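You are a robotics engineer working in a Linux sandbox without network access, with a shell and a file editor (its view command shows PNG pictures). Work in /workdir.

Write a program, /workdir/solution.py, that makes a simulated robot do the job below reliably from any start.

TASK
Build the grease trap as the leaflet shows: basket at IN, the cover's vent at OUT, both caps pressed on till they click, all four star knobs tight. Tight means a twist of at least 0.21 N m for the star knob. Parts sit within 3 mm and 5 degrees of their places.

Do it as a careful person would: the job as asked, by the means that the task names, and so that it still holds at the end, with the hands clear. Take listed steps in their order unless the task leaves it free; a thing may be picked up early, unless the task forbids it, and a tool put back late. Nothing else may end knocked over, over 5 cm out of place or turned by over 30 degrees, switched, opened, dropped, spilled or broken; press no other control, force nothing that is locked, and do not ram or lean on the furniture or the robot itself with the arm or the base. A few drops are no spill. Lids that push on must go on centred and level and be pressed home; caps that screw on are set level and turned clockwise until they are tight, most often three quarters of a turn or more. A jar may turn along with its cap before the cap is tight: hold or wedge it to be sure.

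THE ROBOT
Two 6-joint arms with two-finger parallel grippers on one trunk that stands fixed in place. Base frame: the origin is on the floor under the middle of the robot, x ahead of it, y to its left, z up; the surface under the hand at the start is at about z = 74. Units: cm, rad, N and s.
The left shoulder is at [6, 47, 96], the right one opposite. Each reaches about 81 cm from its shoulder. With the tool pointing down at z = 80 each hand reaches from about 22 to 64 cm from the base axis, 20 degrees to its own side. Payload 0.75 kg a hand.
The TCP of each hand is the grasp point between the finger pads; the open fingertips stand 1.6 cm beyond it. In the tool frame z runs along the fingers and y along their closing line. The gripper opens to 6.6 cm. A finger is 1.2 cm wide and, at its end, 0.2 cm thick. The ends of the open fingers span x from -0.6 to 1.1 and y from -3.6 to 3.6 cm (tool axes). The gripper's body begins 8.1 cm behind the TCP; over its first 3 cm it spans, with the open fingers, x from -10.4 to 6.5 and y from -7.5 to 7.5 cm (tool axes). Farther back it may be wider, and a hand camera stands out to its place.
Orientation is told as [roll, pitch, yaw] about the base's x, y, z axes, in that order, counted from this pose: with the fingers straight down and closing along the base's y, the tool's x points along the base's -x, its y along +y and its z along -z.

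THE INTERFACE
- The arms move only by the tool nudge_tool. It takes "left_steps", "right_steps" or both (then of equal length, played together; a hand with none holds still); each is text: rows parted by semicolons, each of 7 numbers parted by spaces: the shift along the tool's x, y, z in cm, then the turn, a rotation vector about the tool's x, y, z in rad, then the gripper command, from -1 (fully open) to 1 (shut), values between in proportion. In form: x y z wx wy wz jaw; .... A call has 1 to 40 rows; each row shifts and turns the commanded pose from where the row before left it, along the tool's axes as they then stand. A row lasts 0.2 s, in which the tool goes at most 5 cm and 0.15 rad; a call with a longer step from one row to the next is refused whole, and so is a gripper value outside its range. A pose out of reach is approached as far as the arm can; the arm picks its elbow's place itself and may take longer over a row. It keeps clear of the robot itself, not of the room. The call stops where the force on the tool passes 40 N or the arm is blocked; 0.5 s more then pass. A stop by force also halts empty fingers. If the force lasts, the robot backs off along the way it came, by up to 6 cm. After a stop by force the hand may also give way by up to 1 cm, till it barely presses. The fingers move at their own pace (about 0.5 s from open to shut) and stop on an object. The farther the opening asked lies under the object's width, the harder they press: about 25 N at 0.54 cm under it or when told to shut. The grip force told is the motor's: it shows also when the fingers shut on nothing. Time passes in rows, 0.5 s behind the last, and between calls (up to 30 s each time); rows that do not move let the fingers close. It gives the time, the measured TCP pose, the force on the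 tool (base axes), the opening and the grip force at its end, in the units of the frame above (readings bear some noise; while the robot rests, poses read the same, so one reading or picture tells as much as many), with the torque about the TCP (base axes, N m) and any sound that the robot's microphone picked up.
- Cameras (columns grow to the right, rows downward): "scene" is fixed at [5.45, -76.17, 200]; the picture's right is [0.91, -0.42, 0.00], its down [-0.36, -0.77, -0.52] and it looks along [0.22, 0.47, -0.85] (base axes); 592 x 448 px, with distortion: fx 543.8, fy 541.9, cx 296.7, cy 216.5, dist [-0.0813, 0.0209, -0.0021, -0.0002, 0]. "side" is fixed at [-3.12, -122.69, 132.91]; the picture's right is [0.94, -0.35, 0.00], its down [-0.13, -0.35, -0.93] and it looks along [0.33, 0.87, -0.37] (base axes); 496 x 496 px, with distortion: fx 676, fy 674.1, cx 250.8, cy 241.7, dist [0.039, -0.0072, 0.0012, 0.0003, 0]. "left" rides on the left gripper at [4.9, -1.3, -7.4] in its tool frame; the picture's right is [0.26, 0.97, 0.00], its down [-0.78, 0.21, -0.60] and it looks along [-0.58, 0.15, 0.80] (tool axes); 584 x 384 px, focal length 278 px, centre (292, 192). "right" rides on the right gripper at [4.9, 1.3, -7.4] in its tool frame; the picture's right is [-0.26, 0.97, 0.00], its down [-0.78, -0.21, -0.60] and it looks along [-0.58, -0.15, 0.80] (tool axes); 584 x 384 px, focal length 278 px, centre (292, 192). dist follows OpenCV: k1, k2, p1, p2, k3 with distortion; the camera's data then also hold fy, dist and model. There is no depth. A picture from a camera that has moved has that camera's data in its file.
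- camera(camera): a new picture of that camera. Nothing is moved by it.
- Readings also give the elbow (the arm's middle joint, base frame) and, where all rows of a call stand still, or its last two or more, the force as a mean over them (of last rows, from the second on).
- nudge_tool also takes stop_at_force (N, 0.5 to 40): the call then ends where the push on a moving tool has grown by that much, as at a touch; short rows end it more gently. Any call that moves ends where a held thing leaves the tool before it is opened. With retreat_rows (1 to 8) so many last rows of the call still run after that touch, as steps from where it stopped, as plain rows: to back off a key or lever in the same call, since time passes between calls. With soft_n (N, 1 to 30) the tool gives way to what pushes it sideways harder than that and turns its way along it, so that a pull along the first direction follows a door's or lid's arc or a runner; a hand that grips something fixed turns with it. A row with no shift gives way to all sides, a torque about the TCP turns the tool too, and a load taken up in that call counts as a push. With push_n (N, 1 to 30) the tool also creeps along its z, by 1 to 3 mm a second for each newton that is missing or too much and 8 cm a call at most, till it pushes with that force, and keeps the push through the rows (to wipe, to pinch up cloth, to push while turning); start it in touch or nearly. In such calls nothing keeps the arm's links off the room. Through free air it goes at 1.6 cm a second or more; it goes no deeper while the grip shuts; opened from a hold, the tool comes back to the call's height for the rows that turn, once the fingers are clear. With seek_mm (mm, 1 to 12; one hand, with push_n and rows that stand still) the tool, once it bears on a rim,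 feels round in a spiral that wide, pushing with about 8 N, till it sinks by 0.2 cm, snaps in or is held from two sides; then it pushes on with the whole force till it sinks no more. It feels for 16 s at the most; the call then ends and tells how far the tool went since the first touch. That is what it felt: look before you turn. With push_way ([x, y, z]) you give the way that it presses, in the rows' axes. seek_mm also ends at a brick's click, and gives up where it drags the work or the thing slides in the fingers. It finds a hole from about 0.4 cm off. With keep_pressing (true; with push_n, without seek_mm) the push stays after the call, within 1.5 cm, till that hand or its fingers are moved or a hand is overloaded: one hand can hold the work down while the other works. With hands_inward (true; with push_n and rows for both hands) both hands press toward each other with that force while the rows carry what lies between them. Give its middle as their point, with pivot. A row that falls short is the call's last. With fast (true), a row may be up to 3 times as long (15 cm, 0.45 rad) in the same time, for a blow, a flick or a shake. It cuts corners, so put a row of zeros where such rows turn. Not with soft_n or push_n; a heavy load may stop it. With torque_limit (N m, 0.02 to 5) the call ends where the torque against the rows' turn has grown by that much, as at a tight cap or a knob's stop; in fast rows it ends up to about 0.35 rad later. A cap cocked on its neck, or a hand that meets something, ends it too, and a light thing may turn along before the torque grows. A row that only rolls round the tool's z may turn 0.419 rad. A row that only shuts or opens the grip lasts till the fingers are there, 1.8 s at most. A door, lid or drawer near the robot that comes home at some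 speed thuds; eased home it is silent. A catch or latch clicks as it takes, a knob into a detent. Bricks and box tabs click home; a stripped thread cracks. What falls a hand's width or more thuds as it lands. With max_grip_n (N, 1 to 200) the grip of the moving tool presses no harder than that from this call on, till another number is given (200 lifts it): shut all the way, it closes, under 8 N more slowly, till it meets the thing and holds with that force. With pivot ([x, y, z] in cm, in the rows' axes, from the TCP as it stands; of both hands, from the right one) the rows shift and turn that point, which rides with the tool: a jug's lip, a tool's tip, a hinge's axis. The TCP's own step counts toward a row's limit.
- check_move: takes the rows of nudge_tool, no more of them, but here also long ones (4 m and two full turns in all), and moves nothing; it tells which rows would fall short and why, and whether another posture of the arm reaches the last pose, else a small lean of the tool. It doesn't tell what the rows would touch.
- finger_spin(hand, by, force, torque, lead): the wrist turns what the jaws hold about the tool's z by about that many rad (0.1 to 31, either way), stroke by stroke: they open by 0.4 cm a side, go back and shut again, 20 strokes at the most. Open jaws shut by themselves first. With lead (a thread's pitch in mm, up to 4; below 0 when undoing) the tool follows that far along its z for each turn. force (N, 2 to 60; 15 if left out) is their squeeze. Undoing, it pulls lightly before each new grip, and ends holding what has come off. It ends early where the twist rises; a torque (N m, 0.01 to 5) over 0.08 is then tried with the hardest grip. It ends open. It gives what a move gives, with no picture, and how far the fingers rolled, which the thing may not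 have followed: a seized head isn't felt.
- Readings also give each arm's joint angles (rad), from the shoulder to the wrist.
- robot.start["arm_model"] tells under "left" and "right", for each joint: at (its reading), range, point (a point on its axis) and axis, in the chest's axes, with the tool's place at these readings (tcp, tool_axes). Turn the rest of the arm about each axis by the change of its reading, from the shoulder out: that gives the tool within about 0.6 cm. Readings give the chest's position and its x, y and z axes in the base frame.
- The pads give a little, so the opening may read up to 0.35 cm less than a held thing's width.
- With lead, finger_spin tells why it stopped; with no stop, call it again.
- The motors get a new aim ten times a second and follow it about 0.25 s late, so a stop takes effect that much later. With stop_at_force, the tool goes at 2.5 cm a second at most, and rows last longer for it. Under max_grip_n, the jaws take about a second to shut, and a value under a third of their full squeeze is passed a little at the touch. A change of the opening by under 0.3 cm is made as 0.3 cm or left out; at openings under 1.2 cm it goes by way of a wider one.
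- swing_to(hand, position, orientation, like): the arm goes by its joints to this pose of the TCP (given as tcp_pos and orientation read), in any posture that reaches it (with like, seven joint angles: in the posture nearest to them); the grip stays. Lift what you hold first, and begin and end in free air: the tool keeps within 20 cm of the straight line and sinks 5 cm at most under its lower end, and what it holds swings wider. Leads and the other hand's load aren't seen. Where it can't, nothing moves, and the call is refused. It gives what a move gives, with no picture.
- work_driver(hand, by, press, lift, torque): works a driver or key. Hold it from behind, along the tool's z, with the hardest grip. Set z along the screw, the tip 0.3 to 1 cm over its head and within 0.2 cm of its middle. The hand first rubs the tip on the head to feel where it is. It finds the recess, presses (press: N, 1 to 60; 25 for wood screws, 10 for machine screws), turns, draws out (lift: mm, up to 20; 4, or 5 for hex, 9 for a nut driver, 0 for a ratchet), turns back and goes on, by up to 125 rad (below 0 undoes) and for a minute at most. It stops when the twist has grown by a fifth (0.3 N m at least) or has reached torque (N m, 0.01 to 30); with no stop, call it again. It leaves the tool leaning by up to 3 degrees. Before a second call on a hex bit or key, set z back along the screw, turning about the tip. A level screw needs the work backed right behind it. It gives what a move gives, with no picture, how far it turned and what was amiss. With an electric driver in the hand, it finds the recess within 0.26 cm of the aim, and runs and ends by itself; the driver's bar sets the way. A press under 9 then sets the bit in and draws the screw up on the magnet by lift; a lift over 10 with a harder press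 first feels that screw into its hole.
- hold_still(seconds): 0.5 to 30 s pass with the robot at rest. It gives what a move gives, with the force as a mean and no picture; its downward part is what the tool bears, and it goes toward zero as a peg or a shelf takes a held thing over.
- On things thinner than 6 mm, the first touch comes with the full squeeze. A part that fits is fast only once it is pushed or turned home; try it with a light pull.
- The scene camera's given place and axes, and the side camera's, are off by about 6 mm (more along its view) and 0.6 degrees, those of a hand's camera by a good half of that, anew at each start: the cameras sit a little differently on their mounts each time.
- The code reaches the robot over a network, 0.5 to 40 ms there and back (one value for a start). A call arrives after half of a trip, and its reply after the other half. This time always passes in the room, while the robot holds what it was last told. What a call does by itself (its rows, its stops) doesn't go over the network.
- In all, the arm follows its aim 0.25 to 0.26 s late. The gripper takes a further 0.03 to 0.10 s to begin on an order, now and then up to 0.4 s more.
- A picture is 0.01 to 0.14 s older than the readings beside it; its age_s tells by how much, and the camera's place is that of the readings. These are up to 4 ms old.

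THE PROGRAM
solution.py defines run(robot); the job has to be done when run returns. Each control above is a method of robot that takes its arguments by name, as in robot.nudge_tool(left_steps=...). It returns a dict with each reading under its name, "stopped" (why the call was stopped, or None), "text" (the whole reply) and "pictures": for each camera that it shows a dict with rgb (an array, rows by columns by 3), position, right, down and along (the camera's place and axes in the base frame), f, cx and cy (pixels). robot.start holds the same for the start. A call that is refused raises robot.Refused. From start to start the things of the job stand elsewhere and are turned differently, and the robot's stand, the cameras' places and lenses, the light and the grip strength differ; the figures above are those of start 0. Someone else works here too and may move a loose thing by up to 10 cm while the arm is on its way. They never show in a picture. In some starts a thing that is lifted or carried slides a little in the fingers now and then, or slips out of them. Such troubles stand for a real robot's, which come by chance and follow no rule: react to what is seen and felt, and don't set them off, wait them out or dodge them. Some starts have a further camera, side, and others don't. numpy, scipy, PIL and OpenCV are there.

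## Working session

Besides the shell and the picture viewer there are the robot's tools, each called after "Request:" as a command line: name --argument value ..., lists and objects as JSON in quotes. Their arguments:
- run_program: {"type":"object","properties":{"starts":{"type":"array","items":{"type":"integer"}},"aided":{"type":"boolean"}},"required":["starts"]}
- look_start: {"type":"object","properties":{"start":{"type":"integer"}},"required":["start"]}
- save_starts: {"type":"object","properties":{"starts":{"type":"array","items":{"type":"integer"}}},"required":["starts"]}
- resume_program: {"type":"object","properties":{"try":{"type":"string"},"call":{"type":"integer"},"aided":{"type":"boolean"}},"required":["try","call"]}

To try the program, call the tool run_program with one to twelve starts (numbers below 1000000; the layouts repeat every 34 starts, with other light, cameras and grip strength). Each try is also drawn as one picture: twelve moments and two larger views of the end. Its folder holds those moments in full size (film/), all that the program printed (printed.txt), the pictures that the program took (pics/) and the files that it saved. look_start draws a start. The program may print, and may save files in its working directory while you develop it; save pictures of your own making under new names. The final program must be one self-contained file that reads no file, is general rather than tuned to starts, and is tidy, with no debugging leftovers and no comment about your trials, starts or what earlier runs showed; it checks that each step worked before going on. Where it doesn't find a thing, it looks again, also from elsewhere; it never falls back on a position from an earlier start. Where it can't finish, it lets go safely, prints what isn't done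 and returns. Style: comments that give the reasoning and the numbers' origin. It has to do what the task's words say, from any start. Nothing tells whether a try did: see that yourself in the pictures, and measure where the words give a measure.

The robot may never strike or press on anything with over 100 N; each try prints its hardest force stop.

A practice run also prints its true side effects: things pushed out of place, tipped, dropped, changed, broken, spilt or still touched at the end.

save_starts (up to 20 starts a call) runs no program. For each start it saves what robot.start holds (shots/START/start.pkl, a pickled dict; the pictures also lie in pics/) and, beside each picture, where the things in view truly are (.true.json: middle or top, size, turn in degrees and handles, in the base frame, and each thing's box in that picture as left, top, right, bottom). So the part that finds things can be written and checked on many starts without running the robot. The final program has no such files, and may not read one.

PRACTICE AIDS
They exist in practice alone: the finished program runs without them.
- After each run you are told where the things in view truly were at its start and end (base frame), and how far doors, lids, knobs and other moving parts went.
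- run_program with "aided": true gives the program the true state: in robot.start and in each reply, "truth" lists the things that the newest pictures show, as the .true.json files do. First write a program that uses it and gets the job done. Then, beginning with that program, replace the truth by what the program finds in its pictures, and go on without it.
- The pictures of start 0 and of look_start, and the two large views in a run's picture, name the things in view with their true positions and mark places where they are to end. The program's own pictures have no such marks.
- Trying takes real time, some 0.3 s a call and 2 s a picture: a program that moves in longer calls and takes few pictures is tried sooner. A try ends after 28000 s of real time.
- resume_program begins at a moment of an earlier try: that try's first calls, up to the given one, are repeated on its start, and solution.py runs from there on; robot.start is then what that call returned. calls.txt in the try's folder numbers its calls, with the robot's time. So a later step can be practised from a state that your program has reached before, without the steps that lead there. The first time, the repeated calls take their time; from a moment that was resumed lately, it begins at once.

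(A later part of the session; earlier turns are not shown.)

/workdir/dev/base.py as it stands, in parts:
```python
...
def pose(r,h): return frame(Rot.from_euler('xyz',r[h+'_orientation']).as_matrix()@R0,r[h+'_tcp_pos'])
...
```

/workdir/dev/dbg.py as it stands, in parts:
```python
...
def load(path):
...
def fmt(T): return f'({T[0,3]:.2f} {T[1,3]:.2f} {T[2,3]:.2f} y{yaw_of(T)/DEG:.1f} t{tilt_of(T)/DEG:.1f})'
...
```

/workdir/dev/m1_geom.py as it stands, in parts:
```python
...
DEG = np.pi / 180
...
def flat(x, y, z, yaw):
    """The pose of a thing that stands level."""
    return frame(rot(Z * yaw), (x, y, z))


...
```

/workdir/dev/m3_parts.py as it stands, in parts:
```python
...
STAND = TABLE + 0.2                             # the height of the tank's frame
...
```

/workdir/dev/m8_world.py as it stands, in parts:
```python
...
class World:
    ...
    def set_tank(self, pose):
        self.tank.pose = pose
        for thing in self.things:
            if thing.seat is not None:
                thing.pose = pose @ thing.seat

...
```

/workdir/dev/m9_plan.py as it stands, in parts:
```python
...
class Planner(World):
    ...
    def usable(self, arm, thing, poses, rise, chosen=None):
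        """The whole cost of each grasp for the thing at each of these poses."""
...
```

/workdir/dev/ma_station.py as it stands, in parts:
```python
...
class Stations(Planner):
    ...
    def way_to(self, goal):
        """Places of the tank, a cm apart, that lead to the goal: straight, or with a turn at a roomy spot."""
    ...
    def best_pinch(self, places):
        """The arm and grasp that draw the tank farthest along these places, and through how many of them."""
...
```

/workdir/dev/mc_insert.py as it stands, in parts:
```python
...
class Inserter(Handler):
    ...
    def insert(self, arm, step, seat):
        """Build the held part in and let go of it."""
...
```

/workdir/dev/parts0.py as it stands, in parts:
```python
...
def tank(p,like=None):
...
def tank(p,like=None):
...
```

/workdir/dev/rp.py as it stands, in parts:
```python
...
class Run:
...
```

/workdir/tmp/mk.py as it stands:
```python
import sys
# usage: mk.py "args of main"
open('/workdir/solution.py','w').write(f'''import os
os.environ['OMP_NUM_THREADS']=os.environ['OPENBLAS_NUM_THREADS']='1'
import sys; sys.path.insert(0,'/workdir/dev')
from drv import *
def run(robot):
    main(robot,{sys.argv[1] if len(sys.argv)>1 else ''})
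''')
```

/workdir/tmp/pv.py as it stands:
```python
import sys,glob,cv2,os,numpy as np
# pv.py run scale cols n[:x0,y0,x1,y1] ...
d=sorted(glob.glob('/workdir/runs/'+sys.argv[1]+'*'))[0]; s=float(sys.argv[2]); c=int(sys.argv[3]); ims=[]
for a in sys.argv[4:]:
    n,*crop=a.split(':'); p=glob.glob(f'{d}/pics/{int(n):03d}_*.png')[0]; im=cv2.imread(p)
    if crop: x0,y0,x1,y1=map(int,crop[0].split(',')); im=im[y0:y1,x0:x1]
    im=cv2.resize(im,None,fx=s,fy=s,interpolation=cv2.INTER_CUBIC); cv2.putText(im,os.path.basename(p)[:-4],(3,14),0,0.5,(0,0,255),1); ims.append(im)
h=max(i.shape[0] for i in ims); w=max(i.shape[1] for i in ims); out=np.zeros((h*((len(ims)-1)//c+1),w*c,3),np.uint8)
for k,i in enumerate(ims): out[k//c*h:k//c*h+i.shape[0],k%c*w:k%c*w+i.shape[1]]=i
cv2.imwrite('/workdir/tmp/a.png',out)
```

View /workdir/tmp/a.png

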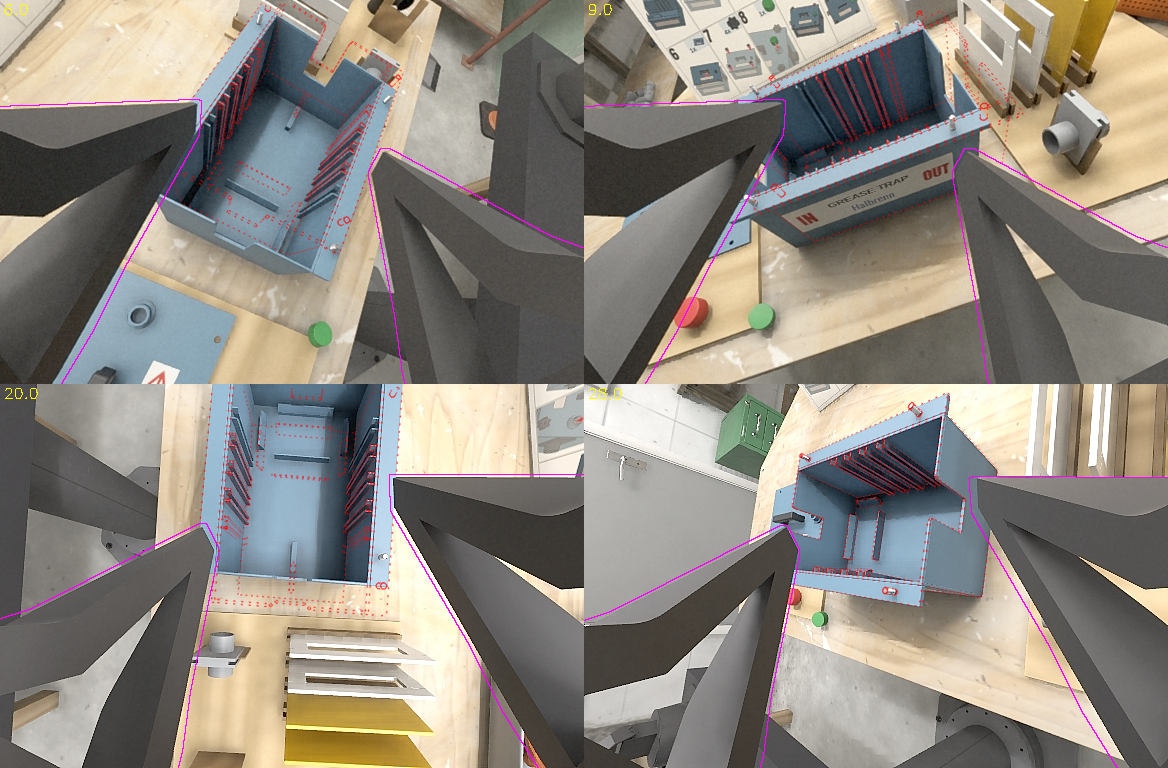

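```bash
cd /workdir; python tmp/pv.py 047_start231 0.7 3 86 89 103 105 109 132 153 166 170
```

```text
(no output)
```

View /workdir/tmp/a.png

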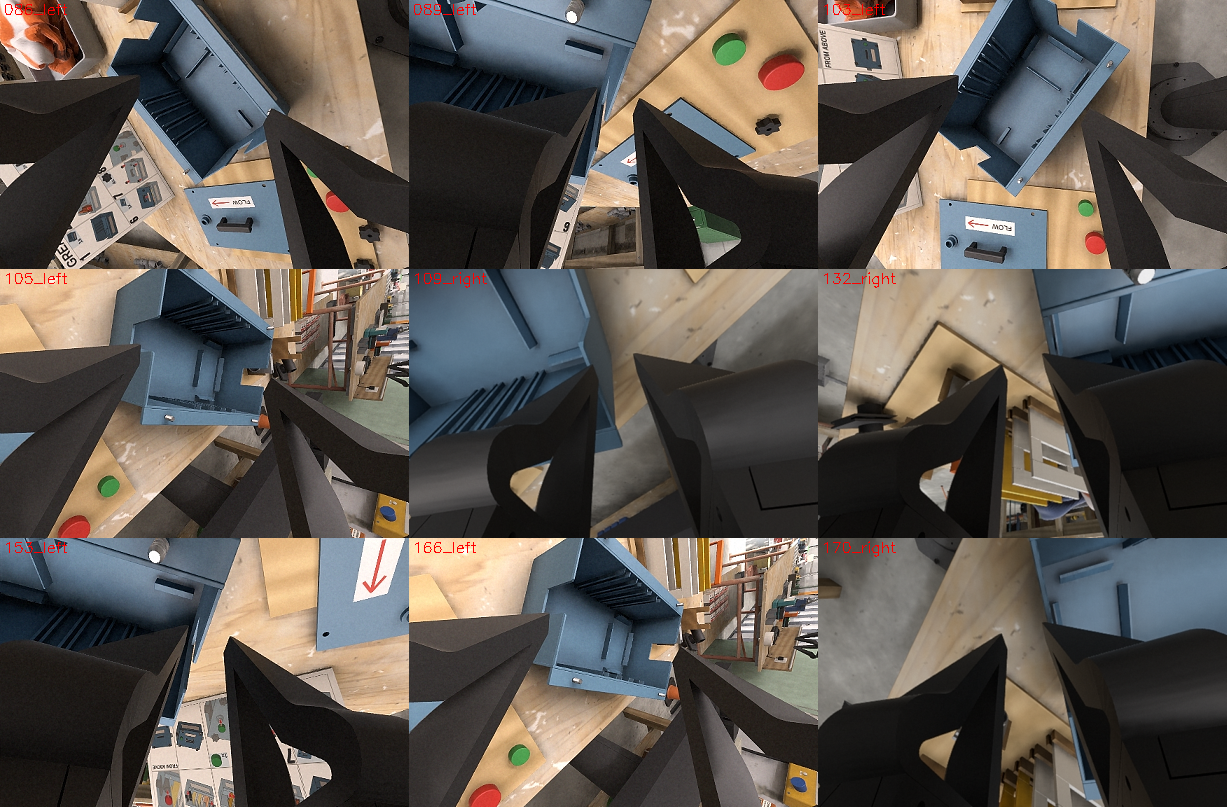

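```bash
cd /workdir; python tmp/mk.py "until=1"; cat tmp/t57.py; sed -n '/^def record/,/^def /p' dev/dbg.py
```

```text
import sys; sys.path.insert(0,'dev')
from rp import *
R=Run(sys.argv[1])
for f in R.fits:
    if int(sys.argv[2])<=f.n<=int(sys.argv[3]) and f.name==sys.argv[4]:
        t=true_pose(f)
        print(f.n,f.by,len(f.views),fmt(f.T),'->',f.res and (fmt(f.res[0]),round(f.res[1],2),f.res[2]),t and (t['centre'],t['tilt']))
def record(mods):
    """Keep every fit's inputs, for replay offline."""
    import m4_vision
    V=m4_vision.View; init=V.__init__; names={id(v):k for k,v in m3_parts.SHAPES.items()}
    def vi(s,*a,**k): init(s,*a,**k); s.k=P[0].shots
    V.__init__=vi
    out=open('fits.pkl','wb')
    def fit(shape,T,cov,views,others=(),**k):
        r=m4_vision.fit(shape,T,cov,views,others,**k)
        for s in [shape]+[s for s,_ in others]:
            if id(s) not in names: names[id(s)]='tank%d'%len(names); FITS.append(s); pickle.dump(dict(new=names[id(s)],shape=s),out)
        if 1:
            pickle.dump(dict(n=P[0].n,by=sys._getframe(1).f_code.co_name,name=names[id(shape)],T=T,cov=cov,k=k,views=[(v.k,v.pose,cv2.imencode('.png',v.free.astype(np.uint8))[1]) for v in views],others=[(names.get(id(s)),p) for s,p in others],res=r and (r.pose,r.share,r.count),truth=P[0].truth),out); out.flush()
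        P[0].__dict__['fit']=r
        return r
    for m in mods: m.fit=fit
def trace(cls):
```

Request:
run_program --starts '[231]' --aided true

```text
start 231: the program ran to its end; ended at 648 s after 262 calls; force stops 0; side effects: none; picture: runs/048_start231/film.png
truly, at the start (base frame, cm): grease trap tank middle [57.8, 2.7, 81.2], turned 111.0 degrees; strainer basket middle [60.3, -39.5, 80.7], turned 71.0 degrees; weir plate middle [64.1, -18.7, 80.9], turned -94.0 degrees; scum plate middle [63.6, -25.9, 80.9], turned -94.0 degrees; weir plate middle [63.9, -22.3, 80.9], turned -94.0 degrees; scum plate middle [63.3, -29.5, 80.9], turned -94.0 degrees; inlet pipe middle [47.5, -20.0, 79.2], turned -94.0 degrees; outlet tee middle [40.5, -36.9, 77.1], turned 152.0 degrees; grease trap cover middle [65.0, 36.0, 76.8], turned 1.0 degrees; rodding cap middle [42.5, 30.5, 75.9], turned 180.0 degrees; star knob middle [39.8, 54.6, 74.8], turned 146.0 degrees; star knob middle [41.3, 46.0, 75.6], turned 180.0 degrees; star knob middle [47.5, 39.4, 75.6], turned 180.0 degrees; star knob middle [39.2, 37.8, 75.6], turned -37.0 degrees; vent cap middle [44.5, 24.0, 75.6], turned 180.0 degrees; lid board middle [55.0, 35.0, 74.4], turned -90.0 degrees
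truly, at the end (base frame, cm): grease trap tank middle [48.7, -3.7, 81.2], turned 0.0 degrees; strainer basket middle [40.3, -3.6, 80.3], turned 180.0 degrees; weir plate middle [64.1, -18.7, 80.9], turned -94.0 degrees; scum plate middle [63.6, -25.9, 80.9], turned -94.0 degrees; weir plate middle [63.9, -22.3, 80.9], turned -94.0 degrees; scum plate middle [63.3, -29.5, 80.9], turned -94.0 degrees; inlet pipe middle [47.5, -20.0, 79.2], turned -94.0 degrees; outlet tee middle [40.5, -36.9, 77.1], turned 152.0 degrees; grease trap cover middle [65.0, 36.0, 76.8], turned 1.0 degrees; rodding cap middle [42.5, 30.5, 75.9], turned 180.0 degrees; star knob middle [39.8, 54.6, 74.8], turned 146.0 degrees; star knob middle [41.3, 46.0, 75.6], turned 180.0 degrees; star knob middle [47.5, 39.4, 75.6], turned 180.0 degrees; star knob middle [39.2, 37.8, 75.6], turned -37.0 degrees; vent cap middle [44.5, 24.0, 75.6], turned 180.0 degrees; trap parts board middle [55.9, -28.7, 79.1], turned -94.0 degrees
```

```bash
cd /workdir; export OMP_NUM_THREADS=1; grep -v found runs/048_start231/out.txt | cut -c1-150 | head -60; python - <<'E'
import sys; sys.path.insert(0,'dev')
from rp import *
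R=Run('048')
for f in R.fits:
    if f.by in('take','register','sight','fit_held','confirm'):
        print(f.n,f.by,f.name,[os.path.basename(R.pics[v[0]-1])[4:-4] for v in f.views],fmt(f.T),'->',f.res and (fmt(f.res[0]),round(f.res[1],2),f.res[2]))
E
```

```text
54 offsets [ 0.6   0.   -0.04  0.2  -0.98 -1.96] [-1.66 -0.01 -0.07  6.47  0.48  2.65]
54 === WORK 0 basket
54 CK step0 161s cpu54
58  rec basket True (60.25 -38.86 74.76 y71.0 t0.4) E[-0.06  0.68 -0.04] Y71 T0
58  station (57.4,3.5,111) -> (48.0,-3.5,0)
64  rec tank True (57.67 2.12 74.23 y109.8 t0.0) E[-0.12 -0.58  0.13] Y111 T0
65  take left tank 43
70   took 0.29 lean 15 E[-0.19 -0.52 -0.03] Y111 T0
72   release (0.32 1.28 0.02 y-57.0 t0.4) [12.7 -6.1  0. ] 0.29
72   ease [12.7 -6.1  0. ] (60.08 15.31 85.80 y143.5 t164.9)
79  rec tank True (56.67 1.94 74.25 y53.8 t0.1) E[-0.14 -0.56  0.15] Y55 T0
80  take right tank 18
basket: the tank is no longer where it was
82  RECOVER False
82   ease [-1.  -1.8  0.8] (45.58 -6.19 88.94 y-36.4 t177.4)
90  rec tank True (57.04 2.29 74.22 y53.9 t0.0) E[-0.16 -0.62  0.12] Y55 T0
90 === WORK 0 basket
90 CK step0 281s cpu59
94  rec basket True (60.28 -38.77 74.68 y71.1 t0.2) E[-0.03  0.75 -0.12] Y71 T0
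94  station (57.0,2.3,54) -> (48.0,-3.5,0)
99  rec tank True (57.03 2.30 74.19 y53.9 t0.1) E[-0.18 -0.6   0.09] Y55 T0
100  take right tank 17
basket: the tank is no longer where it was
102  RECOVER True
102   ease [-6.6 -8.7 -0.9] (44.76 -5.32 88.87 y144.4 t171.5)
110  rec tank True (57.64 2.96 74.23 y53.5 t0.0) E[-0.16 -0.54  0.13] Y54 T0
110 === WORK 0 basket
110 CK step0 334s cpu63
114  rec basket True (60.30 -38.78 74.67 y71.1 t0.3) E[-0.    0.75 -0.13] Y71 T0
114  station (57.6,3.0,54) -> (48.0,-3.5,0)
119  rec tank True (57.67 2.92 74.12 y53.7 t0.2) E[-0.15 -0.57  0.02] Y54 T0
120  take left tank 43
125   took 0.29 lean 15 E[-0.19 -0.5   0.05] Y54 T0
127   release (-1.81 0.68 -0.03 y-4.4 t0.1) [-10.6   8.7   0.7] 0.29
127   ease [-10.6   8.7   0.7] (60.63 14.89 85.94 y139.2 t164.8)
134  rec tank True (56.12 1.82 74.23 y50.0 t0.1) E[-0.09 -0.58  0.13] Y51 T0
135  take right tank 5
basket: the tank is no longer where it was
137  RECOVER False
137   ease [1.  1.6 2.4] (51.14 -11.18 89.19 y140.3 t164.0)
145  rec tank True (56.87 2.65 74.29 y51.9 t0.2) E[-0.14 -0.62  0.19] Y53 T0
145 === WORK 0 basket
145 CK step0 413s cpu68
149  rec basket True (60.26 -38.75 74.73 y71.1 t0.1) E[-0.05  0.76 -0.07] Y71 T0
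149  station (56.9,2.7,52) -> (48.0,-3.5,0)
154  rec tank True (56.86 2.71 74.24 y51.9 t0.1) E[-0.15 -0.58  0.14] Y53 T0
155  take right tank 0
163   took 0.29 lean 30 E[-0.45 -0.18  0.16] Y53 T0
164   release (-1.17 -0.27 -0.01 y-2.5 t0.2) [-0.4 -2.8  0.3] 0.29
164   ease [-0.4 -2.8  0.3] (50.92 -10.63 85.88 y-41.7 t150.0)
172  rec tank True (56.02 0.90 74.26 y47.6 t0.1) E[-0.09 -0.61  0.16] Y48 T0
173  take right tank 27
basket: the tank is no longer where it was
175  RECOVER True
175   ease [-10.8  -9.8  -0.4] (45.43 -7.33 88.42 y136.6 t150.4)
183  rec tank True (56.02 1.07 74.26 y47.3 t0.0) E[-0.17 -0.54  0.16] Y48 T0
183 === WORK 0 basket
183 CK step0 510s cpu73
187  rec basket True (60.30 -38.80 74.70 y71.1 t0.3) E[-0.01  0.73 -0.1 ] Y71 T0
187  station (56.0,1.1,47) -> (48.0,-3.5,0)
67 take tank ['left'] (57.67 2.12 74.23 y109.8 t0.0) -> ('(57.62 2.19 74.07 y110.0 t0.1)', np.float64(0.59), 353)
82 take tank ['right'] (56.67 1.94 74.25 y53.8 t0.1) -> ('(56.30 1.96 74.25 y56.4 t0.5)', np.float64(0.22), 390)
102 take tank ['right'] (57.03 2.30 74.19 y53.9 t0.1) -> ('(56.72 2.30 74.18 y53.2 t1.0)', np.float64(0.15), 167)
122 take tank ['left'] (57.67 2.92 74.12 y53.7 t0.2) -> ('(57.61 2.98 74.15 y53.7 t0.2)', np.float64(0.56), 360)
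137 take tank ['right'] (56.12 1.82 74.23 y50.0 t0.1) -> ('(56.29 1.98 74.20 y50.4 t0.3)', np.float64(0.14), 231)
157 take tank ['right'] (56.86 2.71 74.24 y51.9 t0.1) -> ('(56.54 3.11 74.26 y50.2 t0.2)', np.float64(0.31), 453)
175 take tank ['right'] (56.02 0.90 74.26 y47.6 t0.1) -> ('(56.08 1.15 74.27 y48.7 t1.5)', np.float64(0.24), 271)
195 take tank ['right'] (56.04 1.05 74.21 y47.4 t0.1) -> ('(55.98 1.74 74.19 y45.6 t0.4)', np.float64(0.33), 424)
214 take basket ['right'] (60.30 -38.80 74.70 y71.1 t0.3) -> ('(60.27 -38.82 74.73 y71.0 t0.4)', np.float64(0.68), 270)
219 fit_held basket ['right'] (59.91 -38.87 75.78 y71.3 t0.6) -> ('(60.01 -38.96 75.87 y71.6 t0.9)', np.float64(0.65), 138)
222 register tank ['left'] (48.40 -3.16 74.20 y0.4 t0.0) -> ('(48.47 -4.12 74.25 y-0.4 t0.1)', np.float64(0.69), 700)
224 fit_held basket ['right'] (40.28 -4.21 88.99 y179.5 t1.7) -> ('(40.31 -4.28 88.99 y179.3 t1.8)', np.float64(0.67), 142)
225 sight tank ['left'] (48.47 -4.12 74.20 y-0.4 t0.0) -> ('(48.49 -4.15 74.18 y-0.5 t0.2)', np.float64(0.71), 409)
225 sight tank ['right'] (48.50 -4.15 74.20 y-0.5 t0.1) -> ('(48.33 -3.81 74.12 y-0.0 t0.3)', np.float64(0.21), 452)
225 sight basket ['left'] (40.32 -4.29 88.98 y179.3 t1.8) -> ('(40.64 -4.48 89.09 y179.2 t1.3)', np.float64(0.64), 170)
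227 fit_held basket ['right'] (39.85 -4.10 87.55 y179.5 t0.4) -> ('(39.84 -4.08 87.53 y179.5 t0.3)', np.float64(0.67), 143)
228 sight tank ['left'] (48.25 -4.02 74.20 y-0.4 t0.0) -> ('(48.52 -4.16 74.23 y-0.5 t0.1)', np.float64(0.68), 376)
228 sight tank ['right'] (48.46 -4.13 74.20 y-0.5 t0.0) -> ('(48.41 -3.72 74.06 y-0.1 t0.3)', np.float64(0.24), 466)
228 sight basket ['left'] (39.89 -4.11 87.54 y179.5 t0.4) -> ('(40.22 -4.22 87.61 y179.6 t0.6)', np.float64(0.61), 222)
234 fit_held basket ['right'] (39.85 -4.08 85.85 y179.5 t0.1) -> ('(39.83 -4.05 85.84 y179.4 t0.3)', np.float64(0.68), 141)
235 sight tank ['left'] (48.20 -4.05 74.20 y-0.5 t0.0) -> ('(48.52 -4.14 74.23 y-0.5 t0.1)', np.float64(0.64), 365)
235 sight tank ['right'] (48.45 -4.13 74.20 y-0.5 t0.0) -> ('(48.34 -3.39 74.16 y0.2 t0.2)', np.float64(0.36), 452)
235 sight basket ['left'] (39.98 -4.69 85.89 y178.9 t0.3) -> ('(40.07 -4.86 85.97 y178.9 t0.2)', np.float64(0.57), 280)
238 fit_held basket ['right'] (40.03 -3.24 88.05 y179.9 t0.9) -> ('(40.01 -3.18 88.03 y179.9 t0.9)', np.float64(0.64), 143)
239 sight tank ['left'] (48.33 -3.37 74.20 y-0.0 t0.0) -> ('(48.51 -4.13 74.20 y-0.4 t0.1)', np.float64(0.62), 402)
239 sight tank ['right'] (48.48 -3.97 74.20 y-0.4 t0.1) -> ('(48.31 -3.27 74.27 y-0.1 t0.2)', np.float64(0.24), 467)
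239 sight basket ['left'] (40.05 -3.33 88.03 y179.9 t0.9) -> ('(40.35 -3.37 88.14 y179.9 t0.8)', np.float64(0.5), 229)
245 fit_held basket ['right'] (39.68 -3.91 85.76 y179.4 t0.2) -> ('(39.66 -3.89 85.74 y179.3 t0.2)', np.float64(0.67), 143)
246 sight tank ['left'] (48.24 -3.95 74.20 y-0.4 t0.0) -> ('(48.51 -4.14 74.20 y-0.4 t0.1)', np.float64(0.63), 371)
246 sight tank ['right'] (48.46 -4.10 74.20 y-0.4 t0.1) -> ('(48.34 -3.39 74.15 y0.2 t0.2)', np.float64(0.36), 461)
246 sight basket ['left'] (39.82 -4.52 85.78 y178.8 t0.2) -> ('(39.92 -4.90 85.87 y178.8 t0.1)', np.float64(0.73), 282)
249 fit_held basket ['right'] (39.77 -3.50 87.28 y179.5 t0.4) -> ('(39.76 -3.37 87.24 y179.5 t0.5)', np.float64(0.65), 143)
250 sight tank ['left'] (48.33 -3.33 74.20 y-0.1 t0.0) -> ('(48.54 -4.15 74.23 y-0.5 t0.1)', np.float64(0.63), 379)
250 sight tank ['right'] (48.49 -3.97 74.21 y-0.4 t0.1) -> ('(48.36 -3.33 74.15 y0.2 t0.1)', np.float64(0.33), 462)
250 sight basket ['left'] (39.91 -4.04 87.29 y179.0 t0.6) -> ('(40.05 -4.38 87.37 y179.0 t0.5)', np.float64(0.72), 237)
254 fit_held basket ['right'] (39.97 -3.31 85.97 y179.6 t0.4) -> ('(39.94 -3.21 85.95 y179.6 t0.4)', np.float64(0.67), 144)
255 sight tank ['left'] (48.35 -3.28 74.20 y-0.1 t0.0) -> ('(48.53 -4.15 74.22 y-0.5 t0.1)', np.float64(0.53), 409)
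255 sight tank ['right'] (48.49 -3.96 74.20 y-0.4 t0.1) -> ('(48.34 -3.36 74.10 y0.2 t0.1)', np.float64(0.34), 469)
255 sight basket ['left'] (40.10 -3.87 86.03 y179.1 t0.5) -> ('(40.23 -4.22 86.10 y179.1 t0.2)', np.float64(0.73), 288)
262 register tank ['left', 'right'] (48.32 -3.31 74.20 y-0.1 t0.0) -> ('(48.40 -3.89 74.28 y0.2 t1.0)', np.float64(0.42), 1048)
262 register tank ['left', 'right'] (48.32 -3.31 74.20 y-0.1 t0.0) -> ('(48.38 -3.88 74.29 y0.2 t1.0)', np.float64(0.41), 1055)
262 register tank ['left'] (48.40 -3.89 74.28 y0.2 t1.0) -> ('(48.47 -4.03 74.19 y-0.1 t0.6)', np.float64(0.57), 700)
262 register tank ['right'] (48.40 -3.89 74.28 y0.2 t1.0) -> ('(48.45 -3.77 74.39 y0.1 t0.8)', np.float64(0.26), 350)
262 confirm basket ['left', 'right'] (39.90 -3.93 74.51 y-179.8 t1.0) -> ('(39.83 -3.80 74.66 y180.0 t0.6)', np.float64(0.48), 474)
```

```bash
cd /workdir/dev; export OMP_NUM_THREADS=1; python - <<'E'
from rp import *
R=Run('048')
for f in R.fits:
    if f.n<54 and f.name=='tank':
        print(f.n,f.by,f.name,[os.path.basename(R.pics[v[0]-1])[:-4] for v in f.views][:2],fmt(f.T),'->',f.res and (fmt(f.res[0]),round(float(f.res[1]),2),f.res[2])) if f.by!='<genexpr>' or f.res[1]>0.4 else 0
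E
python rp.py 048 1 2 82 102 137 225.1; cat ../runs/048_start231/pics/000_right.json | head -c 600
```

```text
6 <genexpr> tank ['008_left'] (56.97 3.08 73.95 y111.7 t1.8) -> ('(56.96 3.08 73.94 y111.7 t1.8)', 0.66, 700)
6 <genexpr> tank ['008_left'] (55.89 5.77 73.99 y111.7 t1.8) -> ('(55.78 5.74 74.04 y111.8 t2.4)', 0.4, 700)
6 <genexpr> tank ['008_left'] (56.97 3.08 73.95 y-68.3 t1.8) -> ('(56.66 3.77 73.95 y-68.3 t2.1)', 0.45, 700)
9 <genexpr> tank ['013_left'] (57.69 1.22 74.48 y109.2 t0.8) -> ('(57.69 1.22 74.48 y109.3 t0.7)', 0.64, 700)
9 <genexpr> tank ['013_left'] (58.65 -1.51 74.52 y109.2 t0.8) -> ('(57.69 1.22 74.49 y109.3 t0.7)', 0.63, 700)
9 <genexpr> tank ['013_left'] (57.69 1.22 74.48 y-70.8 t0.8) -> ('(56.90 1.77 74.90 y-70.3 t0.7)', 0.47, 700)
9 <genexpr> tank ['013_left'] (56.73 3.96 74.44 y-70.8 t0.8) -> ('(57.31 1.90 74.57 y-70.6 t0.5)', 0.45, 700)
12 <genexpr> tank ['018_left'] (57.70 2.08 74.18 y110.0 t0.0) -> ('(57.69 2.07 74.18 y110.0 t0.0)', 0.65, 700)
12 <genexpr> tank ['018_left'] (58.69 -0.65 74.18 y110.0 t0.0) -> ('(58.00 1.64 74.01 y111.3 t2.1)', 0.45, 700)
12 <genexpr> tank ['018_left'] (57.70 2.08 74.18 y-70.0 t0.0) -> ('(57.32 2.63 74.33 y-70.3 t0.7)', 0.47, 700)
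12 <genexpr> tank ['018_left'] (58.69 -0.65 74.18 y-70.0 t0.0) -> ('(58.41 0.08 74.17 y-69.9 t0.5)', 0.41, 700)
12 <genexpr> tank ['018_left'] (56.71 4.80 74.18 y-70.0 t0.0) -> ('(57.09 2.83 74.49 y-70.3 t0.6)', 0.47, 700)
15 <genexpr> tank ['022_left'] (57.65 2.19 74.07 y109.9 t0.2) -> ('(57.65 2.19 74.07 y109.9 t0.2)', 0.63, 700)
15 <genexpr> tank ['022_left'] (58.64 -0.54 74.06 y109.9 t0.2) -> ('(57.72 2.16 73.99 y110.6 t0.8)', 0.55, 700)
15 <genexpr> tank ['022_left'] (56.66 4.92 74.08 y109.9 t0.2) -> ('(56.61 4.91 74.10 y110.0 t0.3)', 0.42, 700)
15 <genexpr> tank ['022_left'] (57.65 2.19 74.07 y-70.1 t0.2) -> ('(56.86 2.71 74.49 y-69.4 t1.0)', 0.49, 700)
15 <genexpr> tank ['022_left'] (56.66 4.92 74.08 y-70.1 t0.2) -> ('(56.86 2.73 74.50 y-69.5 t1.0)', 0.48, 700)
17 <genexpr> tank ['025_left'] (57.69 2.28 74.14 y109.8 t0.2) -> ('(57.68 2.28 74.14 y109.8 t0.3)', 0.71, 700)
17 <genexpr> tank ['025_left'] (58.67 -0.45 74.13 y109.8 t0.2) -> ('(57.82 1.55 73.97 y109.4 t1.9)', 0.5, 700)
17 <genexpr> tank ['025_left'] (56.70 5.01 74.15 y109.8 t0.2) -> ('(56.71 4.89 74.16 y109.8 t0.5)', 0.43, 700)
17 <genexpr> tank ['025_left'] (57.69 2.28 74.14 y-70.2 t0.2) -> ('(57.70 2.27 74.17 y-70.0 t0.3)', 0.57, 700)
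17 <genexpr> tank ['025_left'] (58.67 -0.45 74.13 y-70.2 t0.2) -> ('(58.24 0.18 73.90 y-70.4 t1.2)', 0.41, 700)
17 <genexpr> tank ['025_left'] (56.70 5.01 74.15 y-70.2 t0.2) -> ('(57.11 3.84 74.10 y-70.2 t0.4)', 0.44, 700)
19 <genexpr> tank ['028_left'] (57.66 2.21 74.31 y109.9 t0.1) -> ('(57.66 2.21 74.32 y109.9 t0.1)', 0.7, 700)
19 <genexpr> tank ['028_left'] (58.64 -0.52 74.31 y109.9 t0.1) -> ('(58.48 -0.25 74.37 y110.0 t0.4)', 0.43, 700)
19 <genexpr> tank ['028_left'] (56.67 4.94 74.32 y109.9 t0.1) -> ('(56.73 4.83 74.36 y109.9 t0.7)', 0.45, 700)
19 <genexpr> tank ['028_left'] (57.66 2.21 74.31 y-70.1 t0.1) -> ('(57.63 2.29 74.40 y-70.0 t0.2)', 0.58, 700)
19 <genexpr> tank ['028_left'] (58.64 -0.52 74.31 y-70.1 t0.1) -> ('(58.17 0.48 74.33 y-70.1 t0.8)', 0.46, 700)
19 <genexpr> tank ['028_left'] (56.67 4.94 74.32 y-70.1 t0.1) -> ('(56.93 4.21 74.32 y-70.2 t0.1)', 0.46, 700)
25 <genexpr> tank ['037_right'] (60.07 3.10 77.51 y116.3 t5.2) -> ('(60.20 3.13 77.26 y114.7 t7.5)', 0.55, 700)
25 <genexpr> tank ['037_right'] (58.78 5.69 77.31 y-63.7 t5.2) -> ('(59.87 3.78 77.18 y-65.3 t7.2)', 0.41, 700)
27 <genexpr> tank ['039_right'] (57.68 3.07 73.62 y111.1 t1.2) -> ('(57.67 3.07 73.62 y111.2 t1.2)', 0.55, 700)
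30 <genexpr> tank ['043_right'] (57.04 3.77 73.88 y111.0 t0.5) -> ('(57.02 3.76 73.89 y111.0 t0.5)', 0.51, 700)
30 <genexpr> tank ['043_right'] (58.08 1.06 73.88 y111.0 t0.5) -> ('(57.04 3.76 73.86 y111.0 t0.5)', 0.5, 700)
32 <genexpr> tank ['045_right'] (57.43 3.65 74.11 y110.9 t0.2) -> ('(57.43 3.65 74.10 y110.8 t0.2)', 0.55, 700)
32 <genexpr> tank ['045_right'] (58.46 0.94 74.11 y110.9 t0.2) -> ('(57.46 3.59 74.10 y111.6 t0.7)', 0.51, 700)
32 <genexpr> tank ['045_right'] (57.43 3.65 74.11 y-69.1 t0.2) -> ('(56.99 4.22 74.28 y-68.9 t0.2)', 0.44, 700)
32 <genexpr> tank ['045_right'] (56.40 6.36 74.12 y-69.1 t0.2) -> ('(56.96 4.25 74.29 y-69.1 t0.1)', 0.43, 700)
34 <genexpr> tank ['048_right'] (57.40 3.49 74.16 y110.9 t0.2) -> ('(57.40 3.49 74.19 y110.9 t0.3)', 0.55, 700)
34 <genexpr> tank ['048_right'] (57.40 3.49 74.16 y-69.1 t0.2) -> ('(57.28 3.51 74.23 y-68.8 t0.0)', 0.42, 700)
36 <genexpr> tank ['050_right'] (57.41 3.52 74.09 y110.9 t0.2) -> ('(57.41 3.53 74.09 y111.0 t0.3)', 0.53, 700)
36 <genexpr> tank ['050_right'] (58.45 0.81 74.08 y110.9 t0.2) -> ('(57.41 3.45 74.13 y111.5 t0.9)', 0.42, 700)
82 0 take tank 1 ('(56.30 1.96 74.25 y56.4 t0.5)', np.float64(0.22), 390)
102 0 take tank 1 ('(56.72 2.30 74.18 y53.2 t1.0)', np.float64(0.15), 167)
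137 0 take tank 1 ('(56.29 1.98 74.20 y50.4 t0.3)', np.float64(0.14), 231)
225 0 sight tank 1 ('(48.49 -4.15 74.18 y-0.5 t0.2)', np.float64(0.71), 409)
225 1 sight tank 1 ('(48.33 -3.81 74.12 y-0.0 t0.3)', np.float64(0.21), 452)
225 2 sight basket 1 ('(40.64 -4.48 89.09 y179.2 t1.3)', np.float64(0.64), 170)
{"position": [29.96, -67.96, 106.53], "right": [0.2627, 0.9648, 0.0092], "down": [0.7864, -0.2196, 0.5773], "along": [0.559, -0.1445, -0.8165], "f": 278.3, "cx": 292.0, "cy": 192.0, "age_s": 0.119}
```

View /workdir/tmp/a.png

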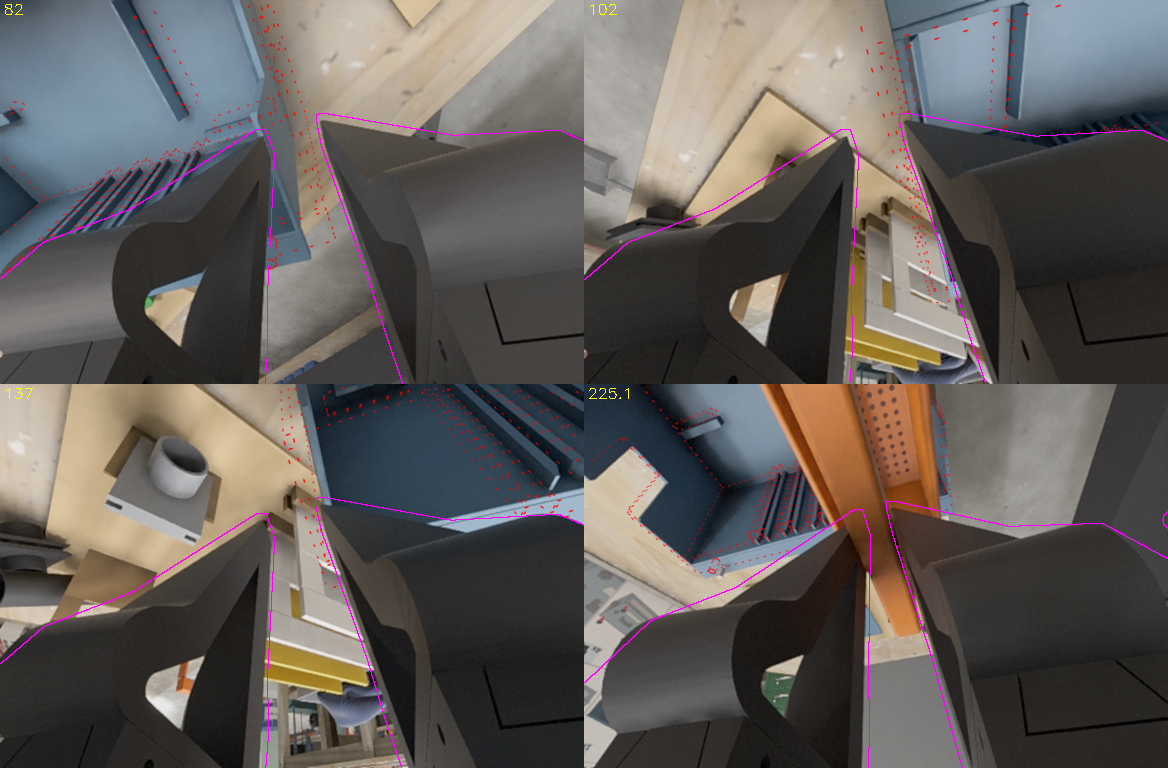

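```bash
cd /workdir/dev; export OMP_NUM_THREADS=1; sed -n '/^def load/,/^def /p' dbg.py; cat > ../tmp/t60.py <<'E'
import sys; sys.path.insert(0,'/workdir/dev')
from drv import *
import time
w=pickle.load(open('/workdir/runs/048_start231/ck_183.pkl','rb')) if 0 else None
import dbg
w=dbg.load('/workdir/runs/048_start231/ck_183.pkl')
goal=np.array([48,-3.5,0])
for p in [(57.15,2.9,49),(57.3,3.5,50),(57.5,3.,49),(58,3,45),(57,4,50),(59,3,40),(60,3,0),(60,3,20),(58,3,70)]:
    w.tank.misses=[]
    w.set_tank(flat(p[0],p[1],STAND,p[2]*DEG)); t=time.time()
    pl=w.way_to(goal)
    try: a,g,n=w.best_pinch(pl); r=(a.name,g,n)
    except Setback as e: r=e
    print(p,len(pl),(pl[[1,3,6]]*[1,1,1/DEG]).round(1).tolist(),r,[int(np.isfinite(w.usable(a,w.tank,w.tank.pose[None],0)).sum()) for a in w.arms],round(time.time()-t,1))
E
python ../tmp/t60.py
```

```text
def load(path):
    class Up(pickle.Unpickler):
        def persistent_load(s,p): return P[0] if p[0]=='r' else (m7_find.KINDS if p[0]=='k' else m3_parts.SHAPES)[p[1]]
    w=Up(open(path,'rb')).load()
    from copy import copy
    for t in w.things: t.__dict__.setdefault('misses',[]); t.__dict__.setdefault('clicked',False); t.__dict__.setdefault('built_in',t.seat is not None)
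    for a in w.arms: a.__dict__.setdefault('clicked',False)
    if not hasattr(w,'pieces'):
        w.pieces=[]; w.tank.kind=copy(w.tank.kind)
        for t in list(w.things):
            if t.seat is not None: t.seat[2,3]=0.2 if t.seat[2,3]<1 else 6.2; w.absorb(t)
    if w.scene: w.scene.k=0
    return w
def fmt(T): return f'({T[0,3]:.2f} {T[1,3]:.2f} {T[2,3]:.2f} y{yaw_of(T)/DEG:.1f} t{tilt_of(T)/DEG:.1f})'
(57.15, 2.9, 49) 25 [[56.6, 2.4, 49.0], [56.0, 2.0, 44.9], [56.0, 2.0, 32.7]] neither hand can draw the tank on [0, 0] 0.2
(57.3, 3.5, 50) 26 [[56.5, 3.1, 50.0], [54.8, 2.4, 50.0], [54.0, 2.0, 41.7]] ('left', np.int64(43), np.int64(7)) [1, 0] 0.2
(57.5, 3.0, 49) 25 [[56.8, 2.5, 49.0], [56.0, 2.0, 44.9], [56.0, 2.0, 32.7]] neither hand can draw the tank on [0, 0] 0.2
(58, 3, 45) 25 [[57.3, 2.7, 45.0], [56.0, 2.0, 45.0], [56.0, 2.0, 32.7]] ('left', np.int64(15), np.int64(25)) [1, 0] 0.2
(57, 4, 50) 26 [[56.2, 3.5, 50.0], [54.8, 2.5, 50.0], [54.0, 2.0, 41.7]] ('left', np.int64(15), np.int64(26)) [3, 0] 0.2
(59, 3, 40) 17 [[58.3, 2.6, 37.5], [56.9, 1.8, 32.5], [54.9, 0.6, 25.0]] ('left', np.int64(15), np.int64(17)) [1, 0] 0.2
(60, 3, 0) 15 [[59.1, 2.5, 0.0], [57.4, 1.6, 0.0], [54.9, 0.2, 0.0]] ('right', np.int64(12), np.int64(15)) [10, 2] 0.3
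(60, 3, 20) 16 [[59.2, 2.6, 18.7], [57.6, 1.7, 16.0], [55.2, 0.4, 12.0]] ('left', np.int64(15), np.int64(16)) [4, 2] 0.2
(58, 3, 70) 31 [[57.2, 2.8, 70.0], [55.6, 2.4, 70.0], [54.0, 2.0, 65.6]] ('right', np.int64(15), np.int64(10)) [3, 6] 0.3
```

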